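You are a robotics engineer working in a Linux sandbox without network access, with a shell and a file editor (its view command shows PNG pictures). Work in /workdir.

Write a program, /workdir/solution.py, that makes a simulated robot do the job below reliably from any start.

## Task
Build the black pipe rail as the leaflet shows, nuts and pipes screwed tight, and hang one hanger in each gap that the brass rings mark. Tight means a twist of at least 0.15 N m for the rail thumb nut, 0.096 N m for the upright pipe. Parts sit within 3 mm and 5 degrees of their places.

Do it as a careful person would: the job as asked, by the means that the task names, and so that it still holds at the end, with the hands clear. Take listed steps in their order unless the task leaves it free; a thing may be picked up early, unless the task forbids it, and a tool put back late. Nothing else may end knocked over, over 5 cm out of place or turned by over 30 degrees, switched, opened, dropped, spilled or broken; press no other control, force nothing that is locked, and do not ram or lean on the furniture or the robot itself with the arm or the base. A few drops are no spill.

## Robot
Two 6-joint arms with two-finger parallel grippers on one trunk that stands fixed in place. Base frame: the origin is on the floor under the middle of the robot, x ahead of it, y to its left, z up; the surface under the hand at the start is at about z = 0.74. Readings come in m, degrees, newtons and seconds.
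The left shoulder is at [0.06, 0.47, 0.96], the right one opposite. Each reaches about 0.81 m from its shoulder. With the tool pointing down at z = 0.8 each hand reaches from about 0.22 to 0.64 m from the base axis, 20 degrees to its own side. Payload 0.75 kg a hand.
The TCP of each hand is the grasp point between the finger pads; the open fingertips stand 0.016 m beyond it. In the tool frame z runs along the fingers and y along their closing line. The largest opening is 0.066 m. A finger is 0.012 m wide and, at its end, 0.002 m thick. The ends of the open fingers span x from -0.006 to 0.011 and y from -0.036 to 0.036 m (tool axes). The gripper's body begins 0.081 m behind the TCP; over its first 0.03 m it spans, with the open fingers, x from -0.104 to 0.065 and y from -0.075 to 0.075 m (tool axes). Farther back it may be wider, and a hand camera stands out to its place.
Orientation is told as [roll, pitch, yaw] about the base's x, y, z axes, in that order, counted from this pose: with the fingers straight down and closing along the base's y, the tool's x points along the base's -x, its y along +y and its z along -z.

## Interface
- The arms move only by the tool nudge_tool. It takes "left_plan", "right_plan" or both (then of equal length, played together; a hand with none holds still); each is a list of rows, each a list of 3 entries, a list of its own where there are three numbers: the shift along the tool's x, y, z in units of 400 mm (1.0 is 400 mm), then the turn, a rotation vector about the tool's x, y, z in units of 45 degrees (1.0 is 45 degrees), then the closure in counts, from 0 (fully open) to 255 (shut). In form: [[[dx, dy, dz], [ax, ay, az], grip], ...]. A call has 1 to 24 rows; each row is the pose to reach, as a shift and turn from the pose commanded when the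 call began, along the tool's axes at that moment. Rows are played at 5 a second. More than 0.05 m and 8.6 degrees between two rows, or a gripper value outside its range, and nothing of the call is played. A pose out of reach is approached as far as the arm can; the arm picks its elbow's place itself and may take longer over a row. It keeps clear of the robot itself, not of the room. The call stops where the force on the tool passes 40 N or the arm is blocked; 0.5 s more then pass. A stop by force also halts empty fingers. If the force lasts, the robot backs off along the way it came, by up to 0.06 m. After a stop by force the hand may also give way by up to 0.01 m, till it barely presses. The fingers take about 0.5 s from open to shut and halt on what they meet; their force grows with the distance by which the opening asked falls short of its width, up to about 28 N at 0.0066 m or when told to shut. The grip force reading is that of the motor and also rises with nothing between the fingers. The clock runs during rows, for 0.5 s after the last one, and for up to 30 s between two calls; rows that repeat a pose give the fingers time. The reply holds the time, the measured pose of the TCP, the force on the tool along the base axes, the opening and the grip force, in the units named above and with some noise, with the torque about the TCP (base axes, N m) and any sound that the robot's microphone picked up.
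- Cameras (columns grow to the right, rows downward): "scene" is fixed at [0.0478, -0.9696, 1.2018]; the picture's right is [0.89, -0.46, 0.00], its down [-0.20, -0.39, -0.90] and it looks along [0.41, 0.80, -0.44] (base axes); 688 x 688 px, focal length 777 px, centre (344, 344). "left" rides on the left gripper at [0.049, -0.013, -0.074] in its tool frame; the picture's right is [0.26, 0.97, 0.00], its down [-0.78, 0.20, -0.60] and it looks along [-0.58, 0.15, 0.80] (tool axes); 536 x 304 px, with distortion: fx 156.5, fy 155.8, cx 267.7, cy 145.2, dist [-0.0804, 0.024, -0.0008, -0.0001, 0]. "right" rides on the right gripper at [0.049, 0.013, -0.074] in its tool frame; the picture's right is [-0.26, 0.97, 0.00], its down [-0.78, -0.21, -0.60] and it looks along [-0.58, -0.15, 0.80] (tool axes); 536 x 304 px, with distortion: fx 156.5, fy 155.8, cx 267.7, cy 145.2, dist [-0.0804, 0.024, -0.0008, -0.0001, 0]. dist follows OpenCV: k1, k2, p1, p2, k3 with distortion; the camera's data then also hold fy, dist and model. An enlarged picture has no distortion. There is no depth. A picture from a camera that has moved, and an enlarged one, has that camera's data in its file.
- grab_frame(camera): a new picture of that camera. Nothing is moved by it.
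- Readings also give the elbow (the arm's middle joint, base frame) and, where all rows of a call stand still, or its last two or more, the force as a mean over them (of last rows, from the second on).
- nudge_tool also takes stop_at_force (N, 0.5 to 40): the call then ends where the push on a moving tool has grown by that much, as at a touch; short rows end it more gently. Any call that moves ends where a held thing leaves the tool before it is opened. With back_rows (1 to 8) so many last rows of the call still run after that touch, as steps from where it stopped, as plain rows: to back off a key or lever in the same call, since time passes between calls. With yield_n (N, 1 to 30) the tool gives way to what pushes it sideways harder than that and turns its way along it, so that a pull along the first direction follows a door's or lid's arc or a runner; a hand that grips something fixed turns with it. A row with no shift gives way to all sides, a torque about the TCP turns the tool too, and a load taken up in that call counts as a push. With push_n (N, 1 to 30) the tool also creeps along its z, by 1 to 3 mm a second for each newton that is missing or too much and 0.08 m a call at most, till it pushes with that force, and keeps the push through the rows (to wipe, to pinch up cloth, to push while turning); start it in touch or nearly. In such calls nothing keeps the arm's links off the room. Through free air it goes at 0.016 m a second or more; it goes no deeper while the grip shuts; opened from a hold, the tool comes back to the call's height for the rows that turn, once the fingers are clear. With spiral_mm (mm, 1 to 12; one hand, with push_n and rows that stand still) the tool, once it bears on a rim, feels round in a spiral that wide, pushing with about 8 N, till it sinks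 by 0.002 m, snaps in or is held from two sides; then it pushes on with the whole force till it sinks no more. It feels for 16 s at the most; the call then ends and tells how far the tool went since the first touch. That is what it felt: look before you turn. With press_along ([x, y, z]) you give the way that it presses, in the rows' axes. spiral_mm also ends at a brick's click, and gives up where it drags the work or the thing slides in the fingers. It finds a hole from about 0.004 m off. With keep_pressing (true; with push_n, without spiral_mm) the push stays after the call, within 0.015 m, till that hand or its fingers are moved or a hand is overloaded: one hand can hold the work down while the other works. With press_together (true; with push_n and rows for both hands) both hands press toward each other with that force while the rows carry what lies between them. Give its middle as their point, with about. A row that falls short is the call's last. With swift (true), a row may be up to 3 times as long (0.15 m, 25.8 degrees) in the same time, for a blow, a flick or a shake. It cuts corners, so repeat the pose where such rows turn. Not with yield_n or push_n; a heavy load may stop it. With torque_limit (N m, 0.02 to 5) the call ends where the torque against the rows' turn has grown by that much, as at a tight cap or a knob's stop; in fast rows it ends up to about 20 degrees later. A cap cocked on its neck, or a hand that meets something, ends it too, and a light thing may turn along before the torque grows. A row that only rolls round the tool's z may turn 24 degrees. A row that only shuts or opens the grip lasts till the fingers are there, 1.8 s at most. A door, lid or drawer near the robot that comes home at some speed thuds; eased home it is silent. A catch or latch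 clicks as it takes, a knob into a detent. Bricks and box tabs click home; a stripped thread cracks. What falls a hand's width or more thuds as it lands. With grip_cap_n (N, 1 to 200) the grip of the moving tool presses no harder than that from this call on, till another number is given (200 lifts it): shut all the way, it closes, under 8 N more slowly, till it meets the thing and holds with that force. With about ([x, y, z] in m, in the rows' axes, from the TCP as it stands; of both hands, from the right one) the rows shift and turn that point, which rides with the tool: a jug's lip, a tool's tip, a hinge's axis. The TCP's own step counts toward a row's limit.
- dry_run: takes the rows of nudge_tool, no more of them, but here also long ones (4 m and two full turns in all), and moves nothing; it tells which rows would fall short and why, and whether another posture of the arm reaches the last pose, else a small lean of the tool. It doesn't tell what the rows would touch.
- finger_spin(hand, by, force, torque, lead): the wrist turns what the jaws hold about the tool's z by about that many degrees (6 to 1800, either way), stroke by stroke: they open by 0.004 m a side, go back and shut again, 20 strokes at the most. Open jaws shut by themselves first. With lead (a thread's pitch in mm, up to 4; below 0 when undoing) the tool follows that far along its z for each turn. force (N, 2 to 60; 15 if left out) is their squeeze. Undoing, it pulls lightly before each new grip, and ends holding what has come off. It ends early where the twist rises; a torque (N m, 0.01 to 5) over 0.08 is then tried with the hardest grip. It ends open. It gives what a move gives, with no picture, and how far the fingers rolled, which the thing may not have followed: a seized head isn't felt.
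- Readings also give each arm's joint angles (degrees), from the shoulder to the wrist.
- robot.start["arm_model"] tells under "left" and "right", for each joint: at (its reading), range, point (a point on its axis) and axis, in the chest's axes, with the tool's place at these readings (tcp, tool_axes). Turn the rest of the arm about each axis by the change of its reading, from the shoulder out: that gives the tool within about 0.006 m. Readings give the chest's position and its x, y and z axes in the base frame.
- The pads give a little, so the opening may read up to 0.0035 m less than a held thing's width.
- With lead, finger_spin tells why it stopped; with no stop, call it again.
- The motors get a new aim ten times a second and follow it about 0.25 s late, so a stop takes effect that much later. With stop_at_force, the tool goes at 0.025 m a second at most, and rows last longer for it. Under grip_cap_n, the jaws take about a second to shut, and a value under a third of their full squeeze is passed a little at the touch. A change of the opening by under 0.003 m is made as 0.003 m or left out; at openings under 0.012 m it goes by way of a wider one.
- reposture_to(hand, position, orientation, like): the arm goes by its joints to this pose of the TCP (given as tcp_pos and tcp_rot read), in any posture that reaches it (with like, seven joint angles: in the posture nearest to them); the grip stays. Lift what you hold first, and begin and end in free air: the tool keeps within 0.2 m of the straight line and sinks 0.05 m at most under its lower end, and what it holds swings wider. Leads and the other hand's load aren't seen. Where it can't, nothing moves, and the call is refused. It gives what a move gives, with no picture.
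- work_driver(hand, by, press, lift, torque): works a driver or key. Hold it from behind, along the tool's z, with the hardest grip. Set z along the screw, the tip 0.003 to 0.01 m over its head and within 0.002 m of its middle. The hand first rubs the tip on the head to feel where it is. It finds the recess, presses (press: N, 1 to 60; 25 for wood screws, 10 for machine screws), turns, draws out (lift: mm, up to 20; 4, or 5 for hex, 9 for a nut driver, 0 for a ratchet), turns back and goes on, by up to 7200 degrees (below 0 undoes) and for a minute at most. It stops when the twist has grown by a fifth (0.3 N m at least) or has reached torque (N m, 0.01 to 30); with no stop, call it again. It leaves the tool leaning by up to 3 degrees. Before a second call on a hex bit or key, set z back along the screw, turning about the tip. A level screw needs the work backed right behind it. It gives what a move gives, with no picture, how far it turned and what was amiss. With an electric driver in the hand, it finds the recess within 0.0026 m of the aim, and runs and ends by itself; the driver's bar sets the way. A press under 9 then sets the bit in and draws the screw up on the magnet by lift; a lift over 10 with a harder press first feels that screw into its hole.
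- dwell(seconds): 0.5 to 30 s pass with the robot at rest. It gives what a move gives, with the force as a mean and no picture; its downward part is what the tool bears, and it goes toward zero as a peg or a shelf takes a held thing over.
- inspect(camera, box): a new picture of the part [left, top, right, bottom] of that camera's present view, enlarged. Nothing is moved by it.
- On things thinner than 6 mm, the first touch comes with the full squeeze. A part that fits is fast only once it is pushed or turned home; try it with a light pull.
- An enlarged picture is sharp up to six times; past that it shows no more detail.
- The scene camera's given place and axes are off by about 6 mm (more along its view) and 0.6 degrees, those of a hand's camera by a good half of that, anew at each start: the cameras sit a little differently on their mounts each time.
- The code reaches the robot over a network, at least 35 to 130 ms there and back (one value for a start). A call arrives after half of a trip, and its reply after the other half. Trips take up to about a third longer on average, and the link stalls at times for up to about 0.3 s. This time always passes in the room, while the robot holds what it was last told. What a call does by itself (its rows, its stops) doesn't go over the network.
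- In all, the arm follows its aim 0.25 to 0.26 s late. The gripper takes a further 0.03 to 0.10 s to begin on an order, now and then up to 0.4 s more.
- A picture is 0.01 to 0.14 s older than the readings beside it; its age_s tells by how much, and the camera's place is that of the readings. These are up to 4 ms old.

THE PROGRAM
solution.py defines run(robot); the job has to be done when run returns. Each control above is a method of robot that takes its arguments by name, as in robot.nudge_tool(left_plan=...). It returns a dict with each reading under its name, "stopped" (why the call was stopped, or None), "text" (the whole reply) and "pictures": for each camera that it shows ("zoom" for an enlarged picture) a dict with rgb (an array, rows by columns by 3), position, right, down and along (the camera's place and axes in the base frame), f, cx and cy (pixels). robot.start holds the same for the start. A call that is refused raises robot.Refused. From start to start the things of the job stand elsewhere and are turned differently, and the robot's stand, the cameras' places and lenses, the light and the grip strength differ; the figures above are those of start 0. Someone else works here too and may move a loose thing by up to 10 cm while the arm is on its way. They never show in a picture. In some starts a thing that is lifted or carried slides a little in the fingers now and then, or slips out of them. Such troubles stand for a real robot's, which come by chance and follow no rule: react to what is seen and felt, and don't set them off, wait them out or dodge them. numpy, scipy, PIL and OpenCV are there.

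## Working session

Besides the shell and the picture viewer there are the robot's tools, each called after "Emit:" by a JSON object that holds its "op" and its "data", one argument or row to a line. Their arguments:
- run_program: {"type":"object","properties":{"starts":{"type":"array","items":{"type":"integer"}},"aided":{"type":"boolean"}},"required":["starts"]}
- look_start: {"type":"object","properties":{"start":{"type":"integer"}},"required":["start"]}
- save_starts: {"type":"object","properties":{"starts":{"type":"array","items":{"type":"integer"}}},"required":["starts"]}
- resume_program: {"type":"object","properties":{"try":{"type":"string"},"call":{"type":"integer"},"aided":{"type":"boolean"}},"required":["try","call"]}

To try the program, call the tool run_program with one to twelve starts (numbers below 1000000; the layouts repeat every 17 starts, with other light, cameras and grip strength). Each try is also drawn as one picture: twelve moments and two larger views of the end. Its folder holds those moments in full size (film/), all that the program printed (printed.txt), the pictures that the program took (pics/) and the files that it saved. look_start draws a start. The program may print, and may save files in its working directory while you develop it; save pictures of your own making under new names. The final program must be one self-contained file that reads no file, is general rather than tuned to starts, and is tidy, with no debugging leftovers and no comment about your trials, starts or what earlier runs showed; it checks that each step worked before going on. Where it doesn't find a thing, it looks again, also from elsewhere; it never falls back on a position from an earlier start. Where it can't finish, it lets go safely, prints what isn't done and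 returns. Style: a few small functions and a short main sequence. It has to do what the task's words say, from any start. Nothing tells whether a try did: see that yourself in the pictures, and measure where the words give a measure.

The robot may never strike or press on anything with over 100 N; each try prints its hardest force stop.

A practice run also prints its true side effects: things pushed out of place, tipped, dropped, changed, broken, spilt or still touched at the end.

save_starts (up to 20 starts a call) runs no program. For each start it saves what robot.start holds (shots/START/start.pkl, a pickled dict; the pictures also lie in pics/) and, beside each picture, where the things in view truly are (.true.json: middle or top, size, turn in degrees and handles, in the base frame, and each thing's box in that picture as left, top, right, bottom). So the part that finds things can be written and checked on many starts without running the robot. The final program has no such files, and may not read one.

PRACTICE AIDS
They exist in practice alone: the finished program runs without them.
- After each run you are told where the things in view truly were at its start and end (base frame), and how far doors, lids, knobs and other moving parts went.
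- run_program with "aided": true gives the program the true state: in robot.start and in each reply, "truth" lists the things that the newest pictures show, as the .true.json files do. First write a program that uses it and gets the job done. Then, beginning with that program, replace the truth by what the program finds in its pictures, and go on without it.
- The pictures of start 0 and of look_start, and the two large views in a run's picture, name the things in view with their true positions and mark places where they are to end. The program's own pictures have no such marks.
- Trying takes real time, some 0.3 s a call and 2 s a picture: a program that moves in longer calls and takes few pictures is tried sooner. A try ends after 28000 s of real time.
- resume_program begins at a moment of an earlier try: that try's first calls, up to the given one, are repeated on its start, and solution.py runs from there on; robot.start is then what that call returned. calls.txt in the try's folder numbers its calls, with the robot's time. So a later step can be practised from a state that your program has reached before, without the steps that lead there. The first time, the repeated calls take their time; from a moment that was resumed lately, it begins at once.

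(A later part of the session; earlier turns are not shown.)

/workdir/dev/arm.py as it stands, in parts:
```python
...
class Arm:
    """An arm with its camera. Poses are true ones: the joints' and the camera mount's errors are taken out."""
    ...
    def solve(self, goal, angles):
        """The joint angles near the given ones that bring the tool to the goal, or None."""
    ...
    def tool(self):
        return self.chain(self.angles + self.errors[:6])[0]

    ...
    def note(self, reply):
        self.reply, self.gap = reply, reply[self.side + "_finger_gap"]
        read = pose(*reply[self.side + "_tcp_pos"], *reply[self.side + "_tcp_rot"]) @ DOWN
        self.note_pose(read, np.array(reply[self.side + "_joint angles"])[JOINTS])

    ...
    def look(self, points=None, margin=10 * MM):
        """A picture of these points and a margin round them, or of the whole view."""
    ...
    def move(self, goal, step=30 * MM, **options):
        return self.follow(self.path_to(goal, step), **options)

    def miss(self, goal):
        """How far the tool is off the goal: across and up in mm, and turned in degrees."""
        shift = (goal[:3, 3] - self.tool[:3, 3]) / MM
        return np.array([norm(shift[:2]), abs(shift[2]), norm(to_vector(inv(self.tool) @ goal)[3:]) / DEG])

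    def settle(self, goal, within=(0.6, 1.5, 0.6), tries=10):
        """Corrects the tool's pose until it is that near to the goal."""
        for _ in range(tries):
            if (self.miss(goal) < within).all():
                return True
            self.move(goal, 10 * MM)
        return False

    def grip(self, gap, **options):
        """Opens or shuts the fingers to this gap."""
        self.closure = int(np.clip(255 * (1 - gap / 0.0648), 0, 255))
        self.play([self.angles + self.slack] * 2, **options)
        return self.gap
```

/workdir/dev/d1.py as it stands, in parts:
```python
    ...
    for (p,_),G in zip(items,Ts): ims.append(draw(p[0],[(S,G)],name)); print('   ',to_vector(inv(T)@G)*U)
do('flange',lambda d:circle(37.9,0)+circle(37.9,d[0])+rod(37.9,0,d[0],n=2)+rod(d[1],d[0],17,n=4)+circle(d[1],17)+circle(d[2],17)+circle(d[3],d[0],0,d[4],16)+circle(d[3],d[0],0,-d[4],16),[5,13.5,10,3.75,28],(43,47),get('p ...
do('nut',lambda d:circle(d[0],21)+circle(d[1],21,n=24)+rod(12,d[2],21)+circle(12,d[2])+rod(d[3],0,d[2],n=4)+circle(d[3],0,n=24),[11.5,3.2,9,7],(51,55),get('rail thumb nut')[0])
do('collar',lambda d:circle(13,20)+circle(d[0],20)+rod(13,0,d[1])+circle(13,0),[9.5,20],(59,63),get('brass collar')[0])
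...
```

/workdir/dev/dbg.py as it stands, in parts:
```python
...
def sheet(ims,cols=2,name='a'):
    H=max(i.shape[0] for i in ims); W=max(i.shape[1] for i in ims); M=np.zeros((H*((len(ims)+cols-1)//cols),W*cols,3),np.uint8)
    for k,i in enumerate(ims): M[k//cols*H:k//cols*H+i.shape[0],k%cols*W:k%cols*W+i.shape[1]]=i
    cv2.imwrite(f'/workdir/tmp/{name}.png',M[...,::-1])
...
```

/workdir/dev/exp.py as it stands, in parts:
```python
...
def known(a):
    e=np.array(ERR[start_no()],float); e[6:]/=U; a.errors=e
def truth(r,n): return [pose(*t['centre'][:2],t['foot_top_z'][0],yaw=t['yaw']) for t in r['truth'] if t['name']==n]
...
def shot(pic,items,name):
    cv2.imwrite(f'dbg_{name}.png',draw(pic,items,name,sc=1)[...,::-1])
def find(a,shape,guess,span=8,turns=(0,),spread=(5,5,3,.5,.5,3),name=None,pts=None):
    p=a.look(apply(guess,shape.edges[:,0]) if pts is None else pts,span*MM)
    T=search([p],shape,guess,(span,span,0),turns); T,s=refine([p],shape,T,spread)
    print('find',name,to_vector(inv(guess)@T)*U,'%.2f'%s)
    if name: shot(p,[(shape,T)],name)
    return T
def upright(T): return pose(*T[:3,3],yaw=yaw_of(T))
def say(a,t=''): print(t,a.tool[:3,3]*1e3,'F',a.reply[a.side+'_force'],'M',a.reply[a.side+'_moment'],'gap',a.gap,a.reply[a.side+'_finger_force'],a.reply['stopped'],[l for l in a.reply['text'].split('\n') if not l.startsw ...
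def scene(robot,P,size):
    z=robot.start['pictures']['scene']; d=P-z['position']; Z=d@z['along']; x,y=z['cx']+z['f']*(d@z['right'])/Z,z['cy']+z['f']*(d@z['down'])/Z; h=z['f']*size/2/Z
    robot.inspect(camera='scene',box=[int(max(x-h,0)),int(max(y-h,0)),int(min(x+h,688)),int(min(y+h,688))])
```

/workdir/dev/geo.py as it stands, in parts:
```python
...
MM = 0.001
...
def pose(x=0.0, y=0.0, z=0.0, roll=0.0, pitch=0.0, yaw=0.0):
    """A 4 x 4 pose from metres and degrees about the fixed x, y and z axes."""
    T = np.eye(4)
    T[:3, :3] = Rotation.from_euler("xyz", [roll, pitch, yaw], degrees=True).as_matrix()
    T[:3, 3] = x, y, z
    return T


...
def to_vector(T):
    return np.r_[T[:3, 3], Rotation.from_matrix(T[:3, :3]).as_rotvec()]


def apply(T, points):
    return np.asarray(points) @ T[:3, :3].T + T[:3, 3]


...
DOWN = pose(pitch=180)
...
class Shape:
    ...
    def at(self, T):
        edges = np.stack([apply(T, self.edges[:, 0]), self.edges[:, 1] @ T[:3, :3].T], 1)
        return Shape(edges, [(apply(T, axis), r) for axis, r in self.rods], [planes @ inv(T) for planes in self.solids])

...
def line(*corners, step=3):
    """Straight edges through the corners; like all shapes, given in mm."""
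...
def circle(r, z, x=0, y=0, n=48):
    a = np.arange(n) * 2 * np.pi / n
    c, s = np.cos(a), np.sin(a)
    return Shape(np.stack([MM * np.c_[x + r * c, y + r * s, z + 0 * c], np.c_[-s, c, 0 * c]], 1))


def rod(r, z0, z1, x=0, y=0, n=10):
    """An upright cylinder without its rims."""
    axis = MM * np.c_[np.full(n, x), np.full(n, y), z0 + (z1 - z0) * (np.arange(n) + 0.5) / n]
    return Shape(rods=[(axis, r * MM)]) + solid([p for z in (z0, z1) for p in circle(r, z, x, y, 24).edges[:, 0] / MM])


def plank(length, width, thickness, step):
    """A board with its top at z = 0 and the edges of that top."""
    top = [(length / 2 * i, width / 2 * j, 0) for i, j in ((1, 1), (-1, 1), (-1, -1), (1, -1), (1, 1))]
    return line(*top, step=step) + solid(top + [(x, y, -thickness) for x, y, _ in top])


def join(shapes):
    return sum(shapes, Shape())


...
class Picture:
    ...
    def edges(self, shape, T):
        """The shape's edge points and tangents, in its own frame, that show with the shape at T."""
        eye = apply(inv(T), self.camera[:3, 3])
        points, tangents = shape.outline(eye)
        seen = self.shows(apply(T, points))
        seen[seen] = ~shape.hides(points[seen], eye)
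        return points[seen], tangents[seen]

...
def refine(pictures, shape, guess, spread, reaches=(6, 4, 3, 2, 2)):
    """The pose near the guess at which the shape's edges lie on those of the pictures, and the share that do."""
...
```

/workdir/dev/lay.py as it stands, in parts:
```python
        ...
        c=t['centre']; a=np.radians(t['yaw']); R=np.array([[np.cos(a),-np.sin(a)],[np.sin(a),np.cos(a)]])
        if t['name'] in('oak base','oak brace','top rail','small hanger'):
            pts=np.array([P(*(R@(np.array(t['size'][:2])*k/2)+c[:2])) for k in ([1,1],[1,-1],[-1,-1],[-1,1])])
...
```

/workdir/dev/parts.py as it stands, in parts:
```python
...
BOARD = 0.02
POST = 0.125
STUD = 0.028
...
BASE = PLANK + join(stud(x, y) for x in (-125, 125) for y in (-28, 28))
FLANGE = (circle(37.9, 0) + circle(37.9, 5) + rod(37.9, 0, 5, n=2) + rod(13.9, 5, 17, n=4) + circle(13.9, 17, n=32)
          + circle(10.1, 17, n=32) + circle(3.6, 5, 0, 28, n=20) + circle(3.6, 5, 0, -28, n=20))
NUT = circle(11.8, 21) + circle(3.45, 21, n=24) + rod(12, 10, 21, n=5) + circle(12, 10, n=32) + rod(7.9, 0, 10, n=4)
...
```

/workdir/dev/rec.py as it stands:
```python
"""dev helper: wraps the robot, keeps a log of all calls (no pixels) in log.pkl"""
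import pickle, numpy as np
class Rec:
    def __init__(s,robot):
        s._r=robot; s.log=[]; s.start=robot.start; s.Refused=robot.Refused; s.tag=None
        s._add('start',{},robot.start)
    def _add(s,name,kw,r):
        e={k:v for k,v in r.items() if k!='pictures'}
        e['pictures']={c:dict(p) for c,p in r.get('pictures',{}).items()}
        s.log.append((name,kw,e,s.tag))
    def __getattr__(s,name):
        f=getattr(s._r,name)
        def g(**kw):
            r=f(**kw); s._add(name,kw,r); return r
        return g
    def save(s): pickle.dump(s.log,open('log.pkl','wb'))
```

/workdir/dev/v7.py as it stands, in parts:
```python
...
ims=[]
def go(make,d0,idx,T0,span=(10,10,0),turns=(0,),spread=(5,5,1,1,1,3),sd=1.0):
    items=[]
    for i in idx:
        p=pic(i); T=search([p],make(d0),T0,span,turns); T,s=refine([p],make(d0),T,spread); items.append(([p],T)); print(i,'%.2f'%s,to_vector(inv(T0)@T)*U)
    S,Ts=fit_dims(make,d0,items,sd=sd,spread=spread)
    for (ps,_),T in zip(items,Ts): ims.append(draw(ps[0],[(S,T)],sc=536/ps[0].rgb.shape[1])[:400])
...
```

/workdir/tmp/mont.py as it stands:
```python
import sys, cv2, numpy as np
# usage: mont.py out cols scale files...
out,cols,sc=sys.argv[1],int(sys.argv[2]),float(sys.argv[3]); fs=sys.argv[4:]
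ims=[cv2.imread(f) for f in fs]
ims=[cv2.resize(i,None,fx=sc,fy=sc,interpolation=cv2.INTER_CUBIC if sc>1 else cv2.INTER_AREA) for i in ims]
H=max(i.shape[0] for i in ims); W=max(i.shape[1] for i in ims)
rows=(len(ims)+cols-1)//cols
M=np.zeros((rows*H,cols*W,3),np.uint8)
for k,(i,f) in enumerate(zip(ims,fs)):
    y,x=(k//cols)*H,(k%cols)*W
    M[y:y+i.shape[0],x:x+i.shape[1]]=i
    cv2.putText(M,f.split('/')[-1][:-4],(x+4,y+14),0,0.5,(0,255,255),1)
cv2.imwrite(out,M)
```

View /workdir/tmp/a.png

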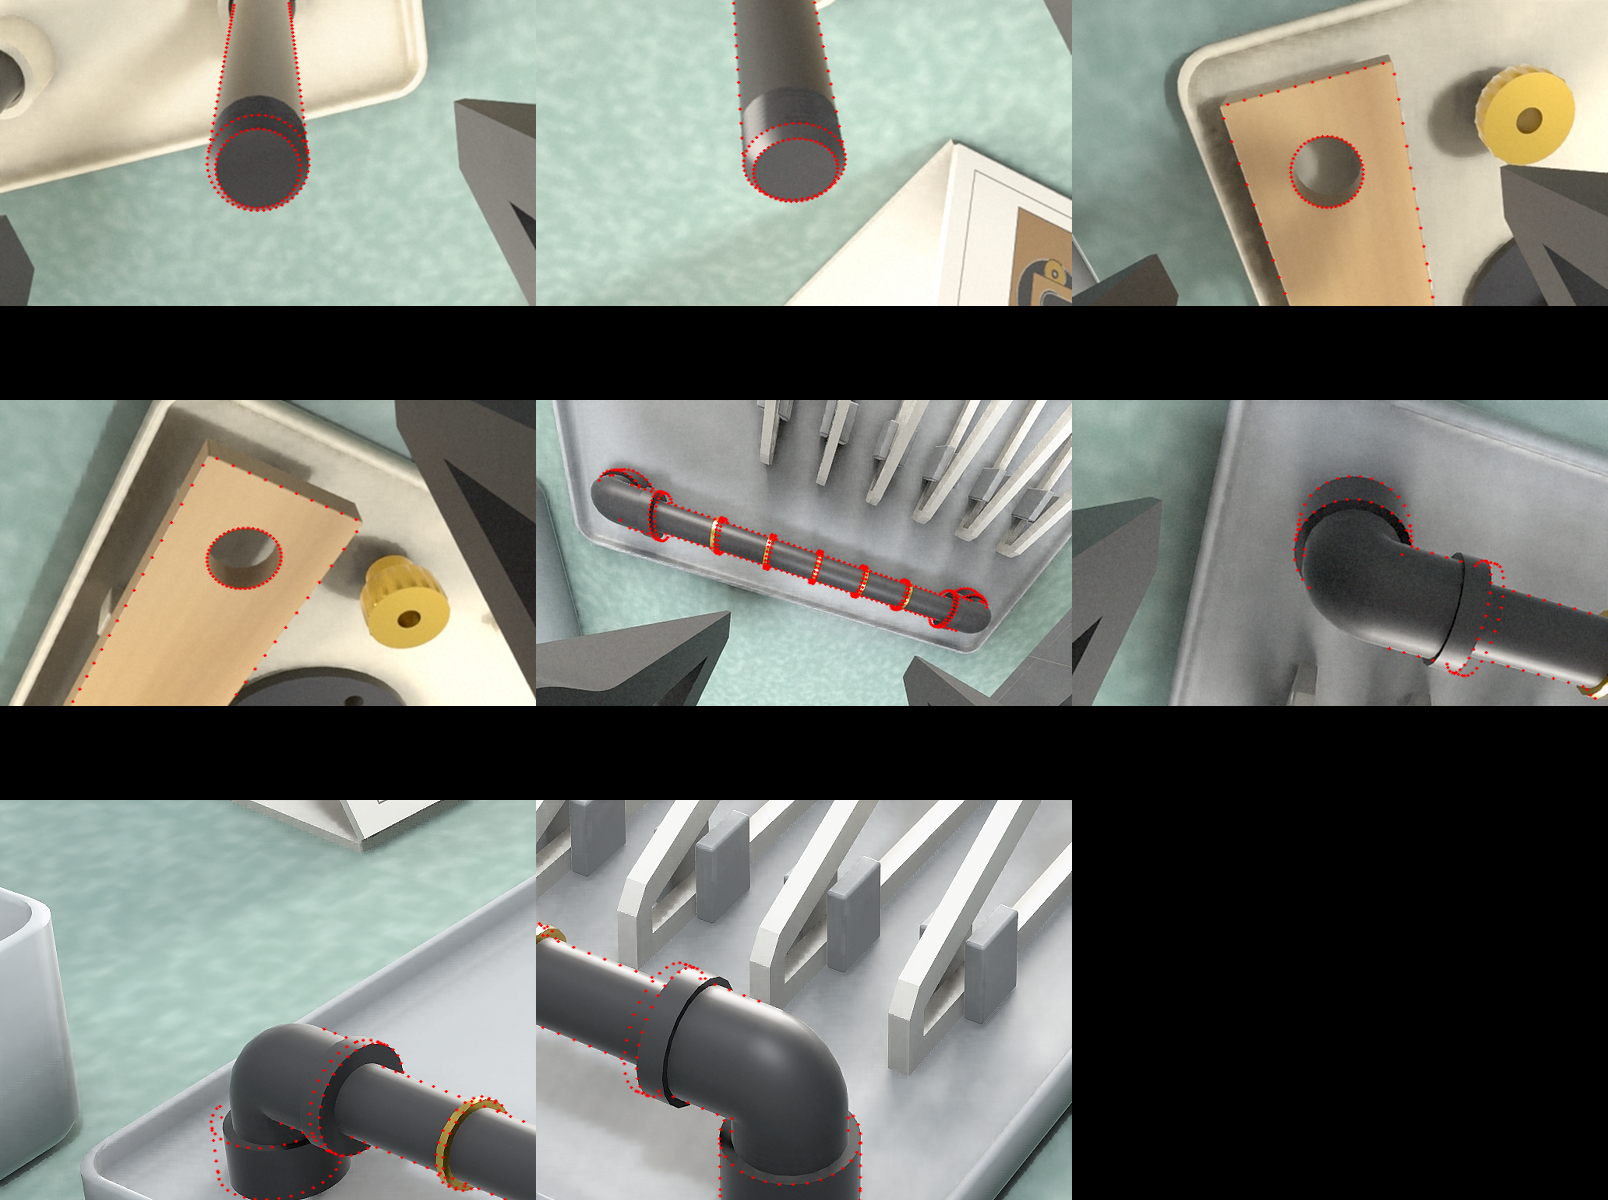

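```bash
cd /workdir; cat > dev/v8.py <<'E'
from v7 import *
def rail(d):
    h,r,ring,pitch,bead,b0,b1,sr,sh,er=d
    X=pose(0,0,h*MM,pitch=90)
    tube=rod(r,-b0,b0,n=50)+join(circle(ring,pitch*k+e,n=24)+rod(ring,pitch*k-1,pitch*k+1,n=1) for k in range(-2,3) for e in(-1,1))+join(rod(bead,*sorted((s*b0,s*b1)),n=3)+circle(bead,s*b0,n=32)+circle(bead,s*b1,n=32)+rod(er,*sorted((s*b1,s*117)),n=5) for s in(1,-1))
    return tube.at(X)+join(rod(sr,0,sh,x,n=5)+circle(sr,0,x,n=32)+circle(sr,sh,x,n=32)+rod(er,sh,h-8,x,n=2) for x in(125,-125))
go(rail,[28,8.4,10.3,31.5,13,98,104,13.8,14,11.4],[95,99,-3,-1],pose(0.43,0.327,0.744,yaw=-2),span=(12,12,6),turns=(-2,0,2),spread=(5,5,5,1,1,2),sd=2.)
def hanger(d):
    c,ri,ro,tip,nx,nz,n2,sx,sz,ez,iz,bar,a0=d
    arc=lambda r,A:[(r*np.cos(a*DEG),c+r*np.sin(a*DEG)) for a in A]
    A=np.linspace(a0,tip,17)
    outer=[(-75,0),(75,0),(75,ez),(sx,sz),(5,nz),(nx,n2-3.5)]+arc(ro,A)+arc(ri,A[::-1])+[(-nx,n2),(-5,nz),(-sx,sz),(-75,ez),(-75,0)]
    inner=[(-68,bar),(68,bar),(68,ez-1),(0,iz),(-68,ez-1),(-68,bar)]
    N=lambda a,b:1 if norm(np.subtract(a,b))<5.9 else 3 if norm(np.subtract(a,b))<30 else 15
    if not hasattr(hanger,'n'): hanger.n=[[N(a,b) for a,b in zip(p,p[1:])] for p in(outer,inner)]
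    return join(line((a[0],2.5,a[1]),(b[0],2.5,b[1]),step=norm(np.subtract(a,b))/n) for p,ns in zip((outer,inner),hanger.n) for a,b,n in zip(p,p[1:],ns))
go(hanger,[87,12.5,18,185,3.2,49,63.5,69,21,13,41,5,-38],[103,107,-5],pose(0.301,0.214,0.744,yaw=88),span=(12,8,8),turns=(-2,0,2),spread=(5,5,5,2,2,2),sd=[1]*3+[5]+[1.5]*8+[5])
sheet([ims[k] for k in (0,1,3,4,5,6)],3)
E
cd dev; rm ../tmp/a.png; python3 v8.py
```

```text
95 0.68 [-6.87 -0.61  5.5  -0.44  0.46 -1.15]
99 0.74 [ 3.22 -5.5   6.08 -0.99  0.22 -0.53]
-3 0.67 [-3.19  4.   -4.03 -0.62  0.12  0.44]
-1 0.76 [ 0.26  2.65 -5.81  0.08  0.14  0.66]
dims [ 27.89   8.41  10.29  32.06  13.02  98.03 104.09  13.77  13.96  11.4 ] +- [0.18 0.05 0.08 0.1  0.06 0.14 0.13 0.06 0.14 0.07] med 0.28
103 0.73 [ 0.87  2.5   4.63  0.62  0.56 -0.9 ]
107 0.77 [ 9.7   3.62  2.46  0.07 -1.07 -0.02]
-5 0.56 [-2.77 -2.79 -8.99  0.11  0.05  0.17]
dims [ 86.78  12.48  17.99 180.67   2.99  48.98  63.13  69.11  20.75  14.26  41.13   5.79 -37.93] +- [0.61 0.13 0.15 1.27 0.25 0.41 0.65 1.16 0.61 0.38 0.41 0.35 4.96] med 0.14
```

View /workdir/tmp/a.png

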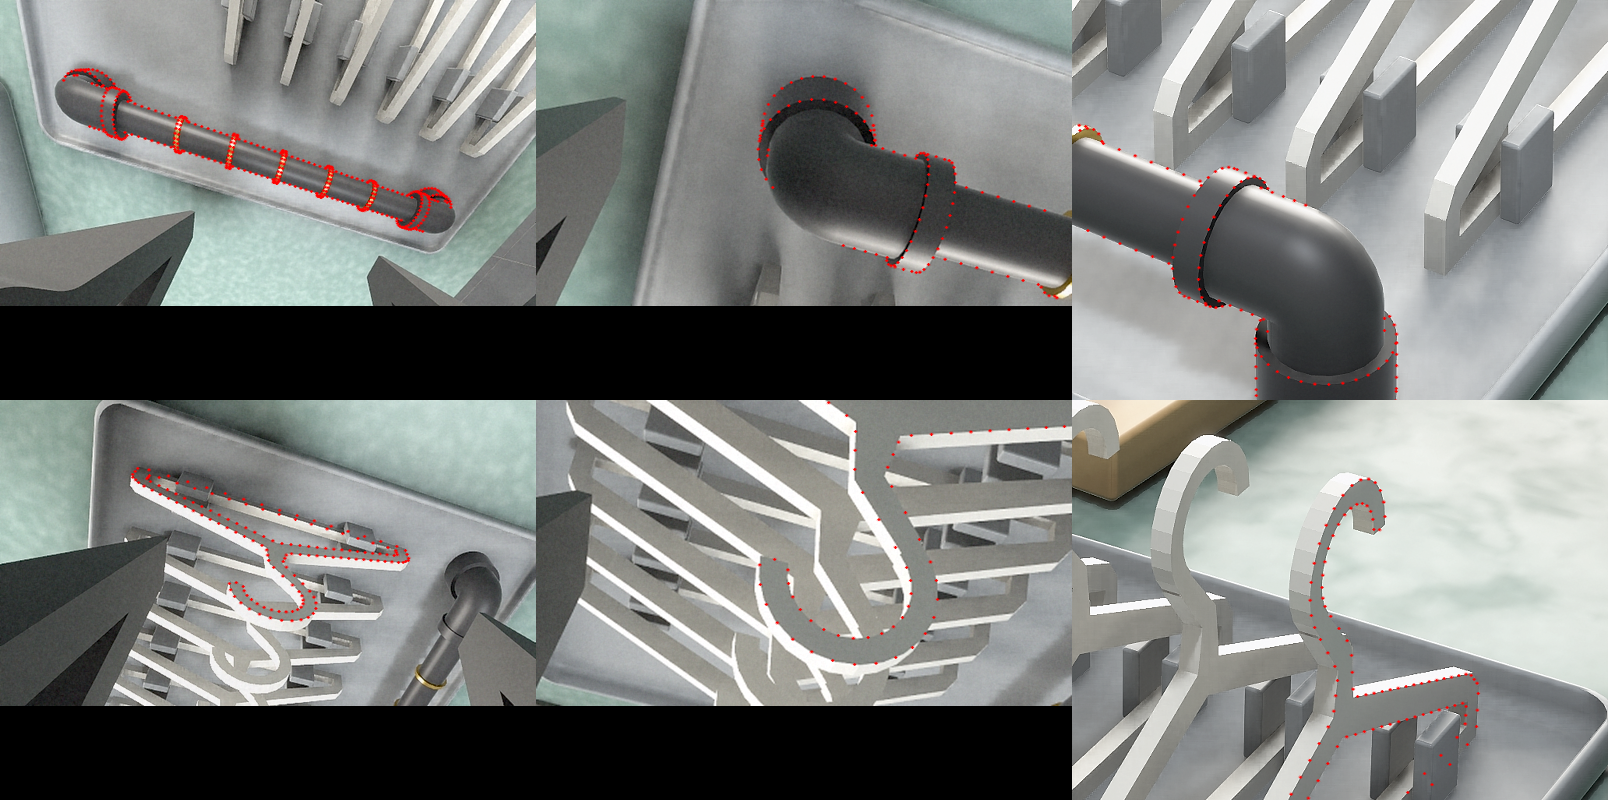

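```bash
cd /workdir
cat >> dev/parts.py <<'E'
PIPE = rod(8.4, 28, 148, n=30) + circle(6.8, 150, n=32)
BRACE = (plank(295.6, 43.8, 10, step=5) + circle(9.7, 0, 125) + circle(9.7, 0, -125)).at(pose(z=10 * MM))


def band(r, z0, z1, x=0):
    return rod(r, z0, z1, x, n=(z1 - z0 + 1) // 2) + circle(r, z0, x, n=24) + circle(r, z1, x, n=24)


RINGS = join(band(10.3, z - 1, z + 1) for z in range(-64, 65, 32))
TUBE = rod(8.4, -98, 98, n=50) + RINGS + join(band(13, z, z + 6) for z in (-104, 98)) + rod(11.4, -117, -104) + rod(11.4, 104, 117)
RAIL = TUBE.at(pose(z=28 * MM, pitch=90)) + band(13.8, 0, 14, 125) + band(13.8, 0, 14, -125)
E
cat > solution.py <<'E'
import sys; sys.path.insert(0,'/workdir/dev')
from exp import *
def hold(z,yaw=0): return pose(z=z*MM,yaw=yaw)@DOWN@pose(-0.0025,0,-0.016)
def pick(a,shape,T,G,gap,name,turns=(0,)):
    a.grip(gap); a.move(pose(z=0.1)@T@G); a.move(pose(z=0.035)@T@G)
    T=upright(find(a,shape,T,name=name,turns=turns,spread=(5,5,.5,.3,.3,3)))
    a.settle(pose(z=0.022)@T@G,(1,2,1)); a.move(T@G,10*MM); print('miss',a.miss(T@G)); a.settle(T@G,(1,1,1),3); a.grip(0); say(a,'grip')
    H=inv(a.tool)@T; a.move(pose(z=0.05)@a.tool,10*MM)
    return inhand(a,shape,H,name+'h')
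def inhand(a,shape,H,name):
    T=a.tool@H; p=a.look(apply(T,shape.edges[:,0]),4*MM); T,s=refine([p],shape,a.tool@H,(2,2,1,2,2,2)); shot(p,[(shape,T)],name)
    print('inhand',to_vector(inv(a.tool@H)@T)*U,'%.2f'%s); return inv(a.tool)@T
@wrap
def run(robot):
    a=Arm(robot,'right'); known(a)
    robot.reposture_to(hand='left',position=[0.3,0.3,1.05],orientation=[0,0,0])
    B=truth(robot.start,'oak base')[0]@pose(z=BOARD)
    F=truth(robot.start,'pipe flange')[0]; N=truth(robot.start,'rail thumb nut')[0]
    H=pick(a,FLANGE,F,hold(7,90),0.05,'f')
    S=pose(POST,0,0,yaw=180)
    a.move(pose(z=0.05)@a.tool); a.move(B@S@pose(z=0.07)@inv(H)); a.move(B@S@pose(z=0.04)@inv(H))
    B=upright(find(a,BASE,B,name='b',pts=apply(B,[(0.17,0.07,0),(0.08,-0.07,0)]),spread=(5,5,1,.3,.3,2)))
    print(a.settle(B@S@pose(z=0.026)@inv(H),(.5,1.5,.5))); print('at',to_vector(inv(B@S)@a.tool@H)*U)
    p=a.look(apply(B@S,[(0.04,0.04,0),(-0.04,-0.04,0.03)])); shot(p,[(FLANGE,a.tool@H),(BASE,B)],'over'); scene(robot,(B@S)[:3,3],0.12)
    for z in (18,8,0,-3):
        a.move(B@S@pose(z=z*MM)@inv(H),3*MM); print('at',to_vector(inv(B@S)@a.tool@H)*U); say(a)
    a.grip(0.045); a.move(pose(z=0.06)@a.tool,10*MM)
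    find(a,FLANGE,B@S,name='fp',span=3)
    N=pose(*N[:3,3]); H=pick(a,NUT,N,hold(14.5,0),0.04,'n')
    S=B@S@pose(0,-STUD); S=pose(*S[:3,3],yaw=60)
    a.move(pose(z=0.05)@a.tool); a.move(S@pose(z=0.06)@inv(H)); a.move(S@pose(z=0.035)@inv(H))
    print(a.settle(S@pose(z=0.026)@inv(H),(.5,1.5,.5))); print('at',to_vector(inv(S)@a.tool@H)*U)
    p=a.look(apply(S,[(0.02,0.02,0),(-0.02,-0.02,0.05)])); shot(p,[(NUT,a.tool@H),(BASE,B)],'overn')
    for z in (20,16,12,8,4):
        a.move(S@pose(z=z*MM)@inv(H),2*MM); v=to_vector(inv(S)@a.tool@H)*U; print('at',v); say(a)
        if v[2]>z+3: break
    scene(robot,S[:3,3],0.12)
    for k in range(3):
        a.note(robot.finger_spin(hand='right',by=720,lead=1.0,torque=0.2,force=15)); say(a,'spin'); print('at',to_vector(inv(S)@a.tool@H)*U, a.reply['time'])
        find(a,NUT,S@pose(z=(a.tool@H)[2,3]-S[2,3]),span=3,name='s%d'%k,spread=(.5,.5,5,1,1,1))
E
```

```text
(no output)
```

Emit:
{"op": "run_program", "data": {
  "starts": [0],
  "aided": true
}}

```text
start 0: the program ran to its end; ended at 310 s after 77 calls; force stops 0; side effects: none; picture: runs/010_start0/film.png
truly, at the start (base frame, m): oak base middle [0.408, -0.157, 0.761], turned -91.0 degrees; pipe flange middle [0.372, -0.4, 0.752], turned -90.0 degrees; brass collar middle [0.436, -0.395, 0.754], turned 93.0 degrees; pipe flange middle [0.372, -0.492, 0.752], turned -90.0 degrees; brass collar middle [0.47, -0.459, 0.754], turned -47.0 degrees; oak brace middle [0.42, -0.564, 0.763], turned 0.0 degrees; top rail middle [0.38, 0.282, 0.763], turned 164.0 degrees; small hanger middle [0.298, 0.15, 0.796], turned -4.0 degrees; small hanger middle [0.332, 0.148, 0.796], turned -4.0 degrees; small hanger middle [0.366, 0.146, 0.796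], turned -4.0 degrees; small hanger middle [0.4, 0.143, 0.796], turned -4.0 degrees; small hanger middle [0.434, 0.141, 0.796], turned -4.0 degrees; small hanger middle [0.468, 0.138, 0.796], turned -4.0 degrees; rail thumb nut middle [0.295, -0.381, 0.754], turned -90.0 degrees; rail thumb nut middle [0.275, -0.273, 0.75], turned 144.0 degrees; upright pipe middle [0.535, -0.4, 0.819], turned -90.0 degrees
truly, at the end (base frame, m): oak base middle [0.412, -0.164, 0.761], turned -89.0 degrees; pipe flange middle [0.413, -0.29, 0.77], turned 91.0 degrees; brass collar middle [0.436, -0.395, 0.754], turned 93.0 degrees; pipe flange middle [0.372, -0.492, 0.752], turned -90.0 degrees; brass collar middle [0.47, -0.459, 0.754], turned -48.0 degrees; oak brace middle [0.42, -0.564, 0.763], turned 0.0 degrees; top rail middle [0.38, 0.282, 0.763], turned 164.0 degrees; small hanger middle [0.298, 0.15, 0.796], turned -4.0 degrees; small hanger middle [0.332, 0.148, 0.796], turned -4.0 degrees; small hanger middle [0.366, 0.146, 0.796], turned -4.0 degrees; small hanger middle [0.4, 0.143, 0.796], turned -4.0 degrees; small hanger middle [0.434, 0.141, 0.796], turned -4.0 degrees; small hanger middle [0.468, 0.138, 0.796], turned -4.0 degrees; rail thumb nut middle [0.441, -0.289, 0.783], turned 11.0 degrees; rail thumb nut middle [0.275, -0.273, 0.75], turned 144.0 degrees; upright pipe middle [0.535, -0.4, 0.819], turned -90.0 degrees
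find f [ 0.05 -2.23 -0.64 -0.13  0.08 -0.09] 0.69
miss [2.61 0.26 0.41]
grip [ 371.25 -400.83  765.94] F [4.3, -0.1, 0.2] M [0.05, -0.19, -0.07] gap 0.0272 28.2 None []
inhand [ 0.88 -0.82 -0.03 -0.33 -0.07  0.05] 0.75
find b [ 0.55 -1.91  0.12 -0.   -0.04 -0.18] 0.39
False
at [-1.8   2.77 24.94  0.37  0.27  0.14]
at [-0.81  0.15 18.25  0.27  0.17  0.14]
 [ 401.27 -283.26  801.  ] F [-6.4, -2.1, 0.5] M [-0.02, 0.1, 0.08] gap 0.0272 27.8 None []
at [ 0.12 -1.72  8.07 -0.24 -0.11 -0.06]
 [ 402.96 -282.47  790.8 ] F [0.0, -0.5, 2.2] M [0.01, 0.1, 0.05] gap 0.0272 28.2 None []
at [ 0.34 -1.79  1.28 -0.44 -0.21 -0.16]
 [ 402.95 -282.28  784.01] F [2.1, 0.8, 3.6] M [-0.19, 0.18, 0.02] gap 0.0272 27.9 None []
at [ 0.4  -1.99  0.98 -0.44 -0.31 -0.06]
 [ 403.15 -282.28  783.7 ] F [-5.4, -2.9, 13.9] M [-0.17, 0.11, -0.14] gap 0.0272 27.8 None []
find fp [ 0.94 -1.64  1.46 -0.01 -0.04 -0.14] 0.70
find n [-2.12  0.   -0.21  0.01 -0.   -0.2 ] 0.25
miss [1.75 2.1  0.24]
grip [ 297.75 -380.86  775.26] F [2.3, -0.5, -0.4] M [-0.02, 0.15, 0.04] gap 0.0228 28.3 None []
inhand [ 1.29 -0.28 -1.79 -0.09  0.64  0.  ] 0.82
True
at [-0.03 -0.43 26.1   0.1  -0.03 -0.19]
at [ 2.84 -1.11 21.37 -0.2  -0.53  0.4 ]
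 [ 434.87 -278.39  814.81] F [1.2, 0.7, 2.1] M [0.0, 0.13, -0.11] gap 0.0228 27.7 None []
at [ 4.09 -0.81 20.35 -0.4  -0.73  0.49]
 [ 435.08 -277.2   813.8 ] F [0.3, -0.8, 8.6] M [-0.05, 0.03, -0.01] gap 0.0228 28.6 None []
spin [ 433.7  -281.52  792.2 ] F [-0.3, 1.1, 2.3] M [0.0, -0.09, -0.03] gap 0.066 0.1 None ['fingers rolled: 191.0', 'strokes: 4']
at [  7.    -1.56  -1.06  -3.04  -3.1  148.39] 146.5
find s0 [ 0.26  1.79 -0.06 -0.06 -0.12 -0.  ] 0.25
spin [ 439.34 -283.93  782.86] F [2.2, 1.4, 1.9] M [-0.01, 0.1, 0.05] gap 0.0656 0.2 None ['fingers rolled: 67.0', 'strokes: 3']
at [  7.74  -6.84 -10.4   -2.45  -5.23 145.84] 236.6
find s1 [-2.53 -2.93 -0.04 -0.03 -0.07  0.  ] 0.11
spin [ 443.21 -287.66  787.62] F [0.4, -0.1, 1.9] M [0.05, 0.03, -0.02] gap 0.066 0.0 None ['fingers rolled: 35.0', 'strokes: 3']
at [  6.21 -11.76  -5.66  -1.73  -5.83 144.91] 309.9
find s2 [-0.63 -2.97 -0.01  0.18  0.04  0.  ] 0.08
```

```bash
cd /workdir/runs/010_start0; ls pics; cat calls.txt | tail -22 | cut -c1-200; python3 ../../tmp/mont.py ../../tmp/a.png 3 0.9 dbg_f.png dbg_fh.png dbg_b.png dbg_over.png dbg_fp.png dbg_n.png dbg_nh.png dbg_overn.png dbg_s0.png
```

```text
000_left.json
000_left.png
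000_right.json
000_right.png
000_scene.json
000_scene.png
006_zoom.json
006_zoom.png
021_zoom.json
021_zoom.png
027_zoom.json
027_zoom.png
040_zoom.json
040_zoom.png
041_zoom.json
041_zoom.png
049_zoom.json
049_zoom.png
055_zoom.json
055_zoom.png
069_zoom.json
069_zoom.png
079_zoom.json
079_zoom.png
083_zoom.json
083_zoom.png
086_zoom.json
086_zoom.png
089_zoom.json
089_zoom.png
092_zoom.json
092_zoom.png
56 60.9 s nudge_tool
57 62.0 s nudge_tool
58 63.8 s nudge_tool
59 63.9 s inspect
60 64.9 s nudge_tool
61 67.6 s nudge_tool
62 68.3 s nudge_tool
63 69.3 s nudge_tool
64 70.1 s nudge_tool
65 70.8 s nudge_tool
66 71.6 s nudge_tool
67 72.4 s nudge_tool
68 72.4 s inspect
69 73.8 s nudge_tool
70 75.2 s nudge_tool
71 75.3 s inspect
72 146.5 s finger_spin
73 146.6 s inspect
74 236.6 s finger_spin
75 236.7 s inspect
76 309.9 s finger_spin
77 310.0 s inspect
```

View /workdir/tmp/a.png

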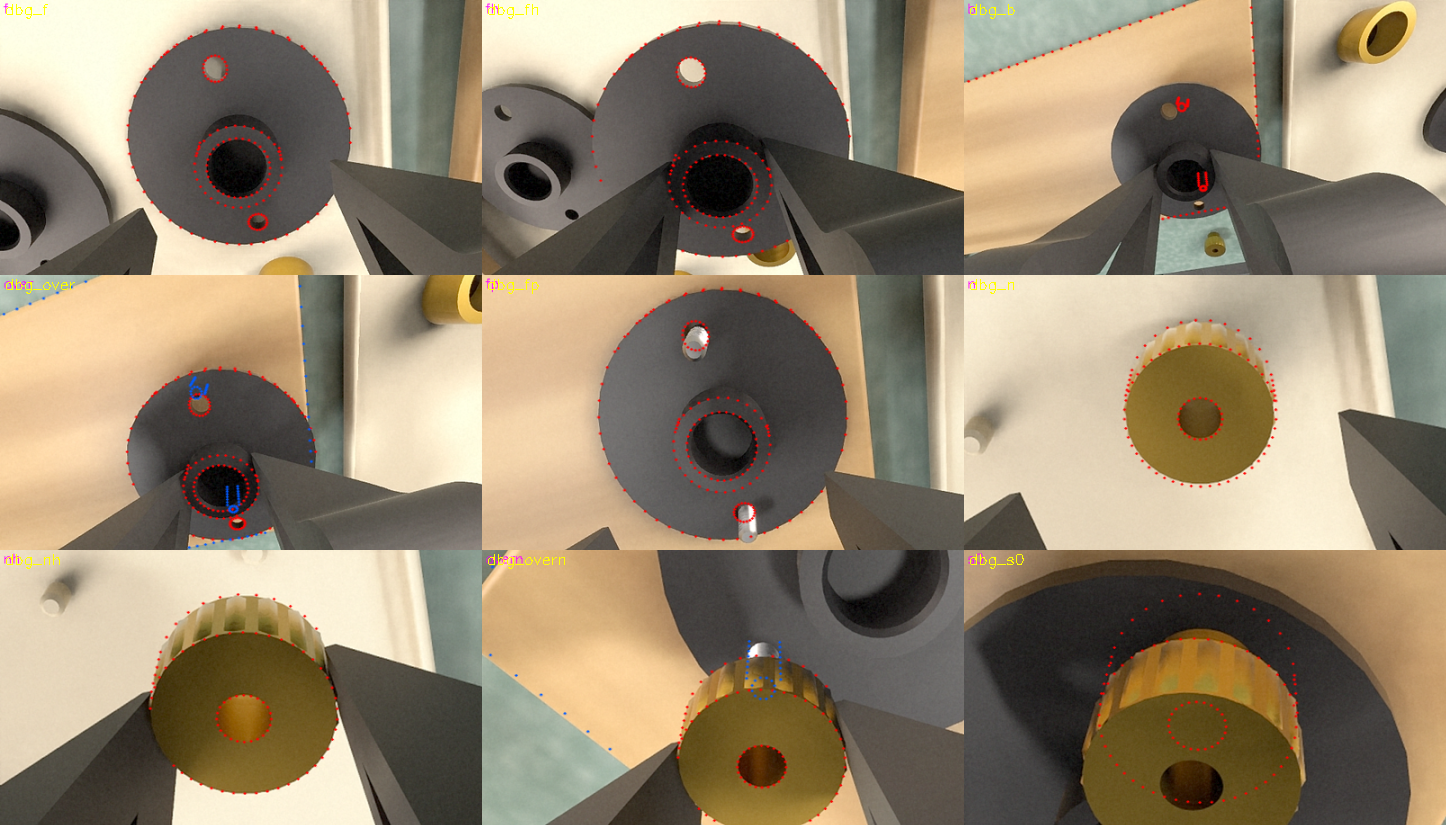

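```bash
cd /workdir; cat dev/j1.py dev/j2.py; cat runs/007_start13/solution.py; python3 - <<'E'
import pickle
L=pickle.load(open('/workdir/runs/010_start0/log.pkl','rb'))
for n,kw,r,t in L:
    if n=='finger_spin': print(r['text']); print({k:v for k,v in r.items() if k not in('text','pictures','truth')}); break
E
python3 -c "import matplotlib; print(matplotlib.__version__)"
```

```text
from kin import *
for s in (0,4,13):
    log=pickle.load(open(f'/workdir/runs/004_start{s}/log.pkl','rb')); K=Kin(log[0][2]['arm_model']['right'])
    rows=[]; qp=K.at; dr=[]
    for i,(n,kw,r,tag) in enumerate(log):
        if n=='reposture_to' and kw['hand']=='right':
            q0=np.array(r['right_joint angles'])[JJ]; q=K.ik(tool(r),q0); qc=K.ik(pose(*kw['position'],*kw['orientation'])@DOWN,q0)
            rows.append(np.r_[qc-q,qc-qp,K.torque(q)]); qp=qc; dr.append(norm(tool(r)[:3,3]-tool(log[i+1][2])[:3,3])*1e3)
    R=np.array(rows); print('start',s,'drift in dwell',np.percentile(dr,[50,90,100]))
    for j in range(6):
        m=abs(R[:,6+j])>(2 if j!=3 else 1); A=np.c_[np.sign(R[m,6+j]),R[m,12+j]*(j in(1,2)),np.ones(m.sum()),R[m,6+j]/50]; x=np.linalg.lstsq(A,R[m,j],rcond=None)[0]
        print('  J',j+1,'dead,sag,const,len',x,'res %.3f'%(A@x-R[m,j]).std())
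from kin import *
import glob,sys
out=pickle.load(open(sorted(glob.glob('/workdir/runs/*/out.pkl'))[-1],'rb'))
for t,c,q,F,tm in [o for o in out if o[0] in('zero','ramp')][::2]: print('%.1f'%c[0],q)
G={}
for t,c,q,F,tm in out: G.setdefault(t,[]).append(c-q)
for t,v in G.items(): print(t,np.mean(v,0),np.std(v,0))
import sys; sys.path.insert(0,'/workdir/dev')
from kin import *
from rec import Rec
def run(robot):
    robot=Rec(robot); K=Kin(robot.start['arm_model']['right'])
    T=pose(0.42,-0.15,0.88)@DOWN
    r=robot.reposture_to(hand='right',position=list(T[:3,3]),orientation=[0,0,0])
    q0=K.ik(T,np.array(r['right_joint angles'])[JJ]); st={'T':T}; out=[]
    def play(qs,tag):
        Ts=[K.fk(q0+q) for q in qs]; rows=[]
        for T in Ts:
            v=to_vector(inv(st['T'])@T); rows.append([list(v[:3]/0.4),list(v[3:]/DEG/45),0])
        r=robot.nudge_tool(right_plan=rows); pickle.dump(out,open('out.pkl','wb')); st['T']=Ts[-1]
        out.append((tag,np.array(qs[-1]),K.ik(tool(r),q0)-q0,r['right_force'],r['time']))
    o=np.ones(6)
    play([0*o],'zero')
    for a in np.r_[np.arange(0.1,1.6,0.1),np.arange(1.5,-1.6,-0.1),np.arange(-1.5,0.05,0.1)]: play([a*o],'ramp')
    rng=np.random.default_rng(0)
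    for n in (1,2,4):
      for sg in (1,-1):
        for k in range(4):
            t=rng.uniform(-.4,.4,6); play([0*t,t-sg*0.6,t-sg*1.5,t-sg*1.5],'pre'); play([t-sg*1.5*(1-(i+1)/n) for i in range(n)],('app',n,sg)); play([t]*3,('hold',n,sg))
    dead=np.array([0.25,0.5,0.5,0.3,0.3,0.4])
    for name,amps in (('d1',[2*0.85**i*(-1)**i for i in range(12)]),('d2',[2*0.75**(i//2)*(-1)**(i//2) for i in range(14)]),('d3',[2.8*0.8**i*(-1)**i for i in range(10)])):
        for k in range(6):
            t=rng.uniform(-.4,.4,6); play([t+a*dead for a in amps]+[t],name)
    pickle.dump(out,open('out.pkl','wb'))
time: 146.5
left_tcp_pos: [0.2991, 0.3008, 1.0446]
left_tcp_rot: [0.6, 0.7, -0.2]
left_force: [-0.3, 0.7, 0.4]
left_mean force: [0.15, -0.04, 0.06]
left_moment: [0.02, -0.01, 0.01]
left_finger_gap: 0.066
left_finger_force: 0.1
left_joint angles: [35.3, -11.8, 0.0, 105.9, -0.1, 86.9, 35.1]
left_elbow: [0.0579, 0.4721, 1.2659]
right_tcp_pos: [0.4354, -0.281, 0.7923]
right_tcp_rot: [-2.4, 0.6, -152.0]
right_force: [-0.3, 1.1, 2.3]
right_mean force: [-0.24, 0.74, 2.18]
right_moment: [0.0, -0.09, -0.03]
right_finger_gap: 0.066
right_finger_force: 0.1
right_joint angles: [25.6, 28.8, 0.0, 103.5, 3.4, 47.1, 175.3]
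right_elbow: [0.2381, -0.385, 1.1941]
chest position: [-0.0001, 0.0003, 0.96]
chest axes: [[1.0, 0.0, 0.0], [0.0, 1.0, 0.0], [0.0, 0.0, 1.0]]
fingers rolled: 191.0
strokes: 4
{'stopped': None, 'time': 146.5, 'left_tcp_pos': [0.2991, 0.3008, 1.0446], 'left_tcp_rot': [0.6, 0.7, -0.2], 'left_force': [-0.3, 0.7, 0.4], 'left_mean force': [0.15, -0.04, 0.06], 'left_moment': [0.02, -0.01, 0.01], 'left_finger_gap': 0.066, 'left_finger_force': 0.1, 'left_joint angles': [35.3, -11.8, 0.0, 105.9, -0.1, 86.9, 35.1], 'left_elbow': [0.0579, 0.4721, 1.2659], 'right_tcp_pos': [0.4354, -0.281, 0.7923], 'right_tcp_rot': [-2.4, 0.6, -152.0], 'right_force': [-0.3, 1.1, 2.3], 'right_mean force': [-0.24, 0.74, 2.18], 'right_moment': [0.0, -0.09, -0.03], 'right_finger_gap': 0.066, 'right_finger_force': 0.1, 'right_joint angles': [25.6, 28.8, 0.0, 103.5, 3.4, 47.1, 175.3], 'right_elbow': [0.2381, -0.385, 1.1941], 'chest position': [-0.0001, 0.0003, 0.96], 'chest axes': [[1.0, 0.0, 0.0], [0.0, 1.0, 0.0], [0.0, 0.0, 1.0]], 'fingers rolled': 191.0, 'strokes': 4}Traceback (most recent call last):
  File "<string>", line 1, in <module>
    import matplotlib; print(matplotlib.__version__)
    ^^^^^^^^^^^^^^^^^
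ModuleNotFoundError: No module named 'matplotlib'
```

```bash
cd /workdir/dev; python3 j2.py; python3 - <<'E'
import pickle,glob,numpy as np
np.set_printoptions(precision=2,suppress=True,linewidth=170)
out=pickle.load(open('/workdir/runs/007_start13/out.pkl','rb'))
for t,c,q,F,tm in out:
    if t in('d1','d2','d3'): print(t,c-q)
E
```

```text
0.0 [-0.21  0.43  1.    0.06 -0.01 -0.14]
0.2 [ 0.05  0.57  1.07  0.05 -0.08  0.02]
0.4 [0.26 0.74 1.09 0.26 0.23 0.24]
0.6 [0.36 1.18 0.96 0.39 0.51 0.28]
0.8 [0.53 1.33 1.01 0.69 0.73 0.63]
1.0 [0.7  1.4  1.33 0.98 0.77 0.67]
1.2 [0.9  1.67 1.5  1.11 1.2  0.8 ]
1.4 [1.11 1.79 1.88 1.36 1.18 1.2 ]
1.5 [1.28 2.04 1.75 1.36 1.35 1.25]
1.3 [1.3  1.93 1.91 1.44 1.22 1.24]
1.1 [1.3  1.98 1.75 1.13 1.18 1.26]
0.9 [1.2  1.99 1.58 1.07 0.85 1.21]
0.7 [0.88 1.98 1.24 0.91 0.91 1.07]
0.5 [0.64 2.   1.07 0.73 0.79 0.59]
0.3 [0.59 1.96 0.87 0.38 0.23 0.61]
0.1 [ 0.4   1.91  0.83  0.01 -0.05  0.57]
-0.1 [0.13 1.89 0.54 0.08 0.2  0.36]
-0.3 [-0.09  1.69  0.5  -0.13 -0.35 -0.26]
-0.5 [-0.17  1.4   0.1  -0.45 -0.61 -0.2 ]
-0.7 [-0.4   1.39 -0.02 -0.68 -0.42 -0.44]
-0.9 [-0.69  1.1  -0.13 -0.71 -0.66 -0.62]
-1.1 [-0.92  0.74 -0.28 -0.99 -1.38 -1.04]
-1.3 [-1.08  0.77 -0.59 -1.14 -1.11 -1.25]
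-1.5 [-1.24  0.43 -0.8  -1.35 -1.59 -1.24]
-1.4 [-1.25  0.38 -0.79 -1.36 -1.4  -1.25]
-1.2 [-1.25  0.37 -0.83 -1.24 -1.06 -1.29]
-1.0 [-1.21  0.31 -0.72 -1.16 -1.17 -1.28]
-0.8 [-1.    0.33 -0.53 -1.11 -1.02 -1.19]
-0.6 [-0.95  0.28 -0.31 -0.38 -0.85 -1.11]
-0.4 [-0.56  0.31  0.14 -0.59 -0.78 -0.64]
-0.2 [-0.46  0.36  0.47 -0.16 -0.7  -0.7 ]
0.0 [-0.22  0.34  0.5   0.03 -0.2  -0.34]
zero [ 0.21 -0.43 -1.   -0.06  0.01  0.14] [0. 0. 0. 0. 0. 0.]
ramp [-0.   -1.19 -0.54 -0.03  0.06  0.04] [0.24 0.64 0.19 0.14 0.19 0.3 ]
pre [ 0.   -1.19 -0.61  0.    0.06 -0.03] [0.17 0.7  0.41 0.13 0.2  0.3 ]
('app', 1, 1) [ 0.1  -0.41 -0.14  0.24  0.16  0.35] [0.06 0.03 0.06 0.09 0.06 0.11]
('hold', 1, 1) [ 0.06 -0.4  -0.3   0.19  0.18  0.33] [0.07 0.04 0.05 0.16 0.04 0.15]
('app', 1, -1) [-0.02 -1.95 -0.9  -0.25 -0.19 -0.28] [0.06 0.14 0.23 0.04 0.1  0.04]
('hold', 1, -1) [-0.01 -1.94 -0.79 -0.25 -0.21 -0.25] [0.07 0.13 0.25 0.06 0.12 0.08]
('app', 2, 1) [ 0.26 -0.49 -0.11  0.01  0.18  0.43] [0.05 0.05 0.15 0.04 0.19 0.13]
('hold', 2, 1) [ 0.23 -0.5  -0.16  0.05  0.18  0.38] [0.06 0.04 0.18 0.05 0.22 0.12]
('app', 2, -1) [-0.12 -1.89 -1.   -0.2  -0.06 -0.17] [0.03 0.06 0.14 0.13 0.14 0.12]
('hold', 2, -1) [-0.13 -1.81 -0.93 -0.06  0.01 -0.14] [0.02 0.11 0.2  0.07 0.22 0.08]
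('app', 4, 1) [ 0.25 -0.49 -0.22  0.1   0.21  0.28] [0.09 0.03 0.09 0.15 0.2  0.14]
('hold', 4, 1) [ 0.22 -0.47 -0.31  0.08  0.23  0.23] [0.09 0.05 0.04 0.11 0.11 0.14]
('app', 4, -1) [-0.23 -2.04 -0.89 -0.17 -0.17 -0.32] [0.03 0.1  0.13 0.12 0.11 0.14]
('hold', 4, -1) [-0.21 -2.03 -0.71 -0.12 -0.2  -0.28] [0.02 0.08 0.08 0.04 0.1  0.14]
d1 [-0.07 -1.34 -0.58  0.03  0.07 -0.05] [0.07 0.25 0.11 0.08 0.2  0.08]
d2 [-0.01 -1.35 -0.46 -0.01 -0.16  0.06] [0.04 0.07 0.15 0.11 0.11 0.11]
d3 [-0.07 -1.2  -0.58 -0.01  0.05 -0.08] [0.06 0.14 0.1  0.04 0.12 0.09]
d1 [-0.16 -1.49 -0.68  0.05  0.36 -0.03]
d1 [-0.1  -1.57 -0.61 -0.01 -0.08 -0.09]
d1 [ 0.01 -1.62 -0.37 -0.06 -0.22  0.01]
d1 [-0.15 -0.94 -0.62 -0.04  0.01 -0.07]
d1 [ 0.02 -1.31 -0.68  0.03  0.29 -0.19]
d1 [-0.02 -1.08 -0.52  0.2   0.05  0.06]
d2 [-0.04 -1.36 -0.36  0.09 -0.16 -0.07]
d2 [-0.03 -1.24 -0.64 -0.03 -0.19  0.03]
d2 [ 0.05 -1.28 -0.45 -0.24 -0.11  0.07]
d2 [ 0.02 -1.46 -0.33 -0.01 -0.32  0.22]
d2 [-0.07 -1.38 -0.29  0.09  0.03 -0.08]
d2 [ 0.03 -1.36 -0.69  0.05 -0.21  0.16]
d3 [-0.13 -1.4  -0.5  -0.01  0.05 -0.22]
d3 [-0.07 -1.38 -0.64 -0.07  0.11 -0.02]
d3 [-0.07 -1.14 -0.64  0.06  0.25  0.  ]
d3 [-0.05 -1.13 -0.64  0.03 -0.13 -0.04]
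d3 [-0.14 -1.01 -0.67 -0.02 -0.01 -0.18]
d3 [ 0.03 -1.12 -0.39 -0.03  0.04 -0.01]
```

```bash
cd /workdir; cat > solution.py <<'E'
import sys; sys.path.insert(0,'/workdir/dev')
from exp import *
@wrap
def run(robot):
    a=Arm(robot,'right')
    T=pose(0.42,-0.15,0.88)@DOWN
    a.note(robot.reposture_to(hand='right',position=list(T[:3,3]),orientation=[0,0,0])); q0=a.solve(T,a.angles)
    def p(t): print(t,'%.1f'%a.reply['time'],a.angles-q0,(a.tool[:3,3]-T[:3,3])*1e3)
    for k in range(6): a.note(robot.dwell(seconds=0.5)); p('dwell')
    a.note(robot.dwell(seconds=5)); p('dwell')
    for k in range(6): a.note(robot.nudge_tool(right_plan=[[[0,0,0],[0,0,0],0]])); p('zero')
    for k in range(12): a.note(robot.nudge_tool(right_plan=[[[0,0,0.0005/0.4],[0,0,0],0]])); p('down')
    for k in range(4): a.note(robot.dwell(seconds=0.5)); p('dwell')
    for k in range(5): a.note(robot.nudge_tool(right_plan=[[[0,0,0.001*i/0.4],[0,0,0],0] for i in range(1,6)])); p('down5')
    a.note(robot.nudge_tool(right_plan=[[[0,0,0.001*i/0.4],[0,0,0],0] for i in range(1,6)],stop_at_force=8)); p('sf')
    for k in range(3): a.note(robot.nudge_tool(right_plan=[[[0,0,0],[0,0,0],0]]*3,push_n=3)); p('push')
    print(a.reply['text'][-300:])
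E
```

```text
(no output)
```

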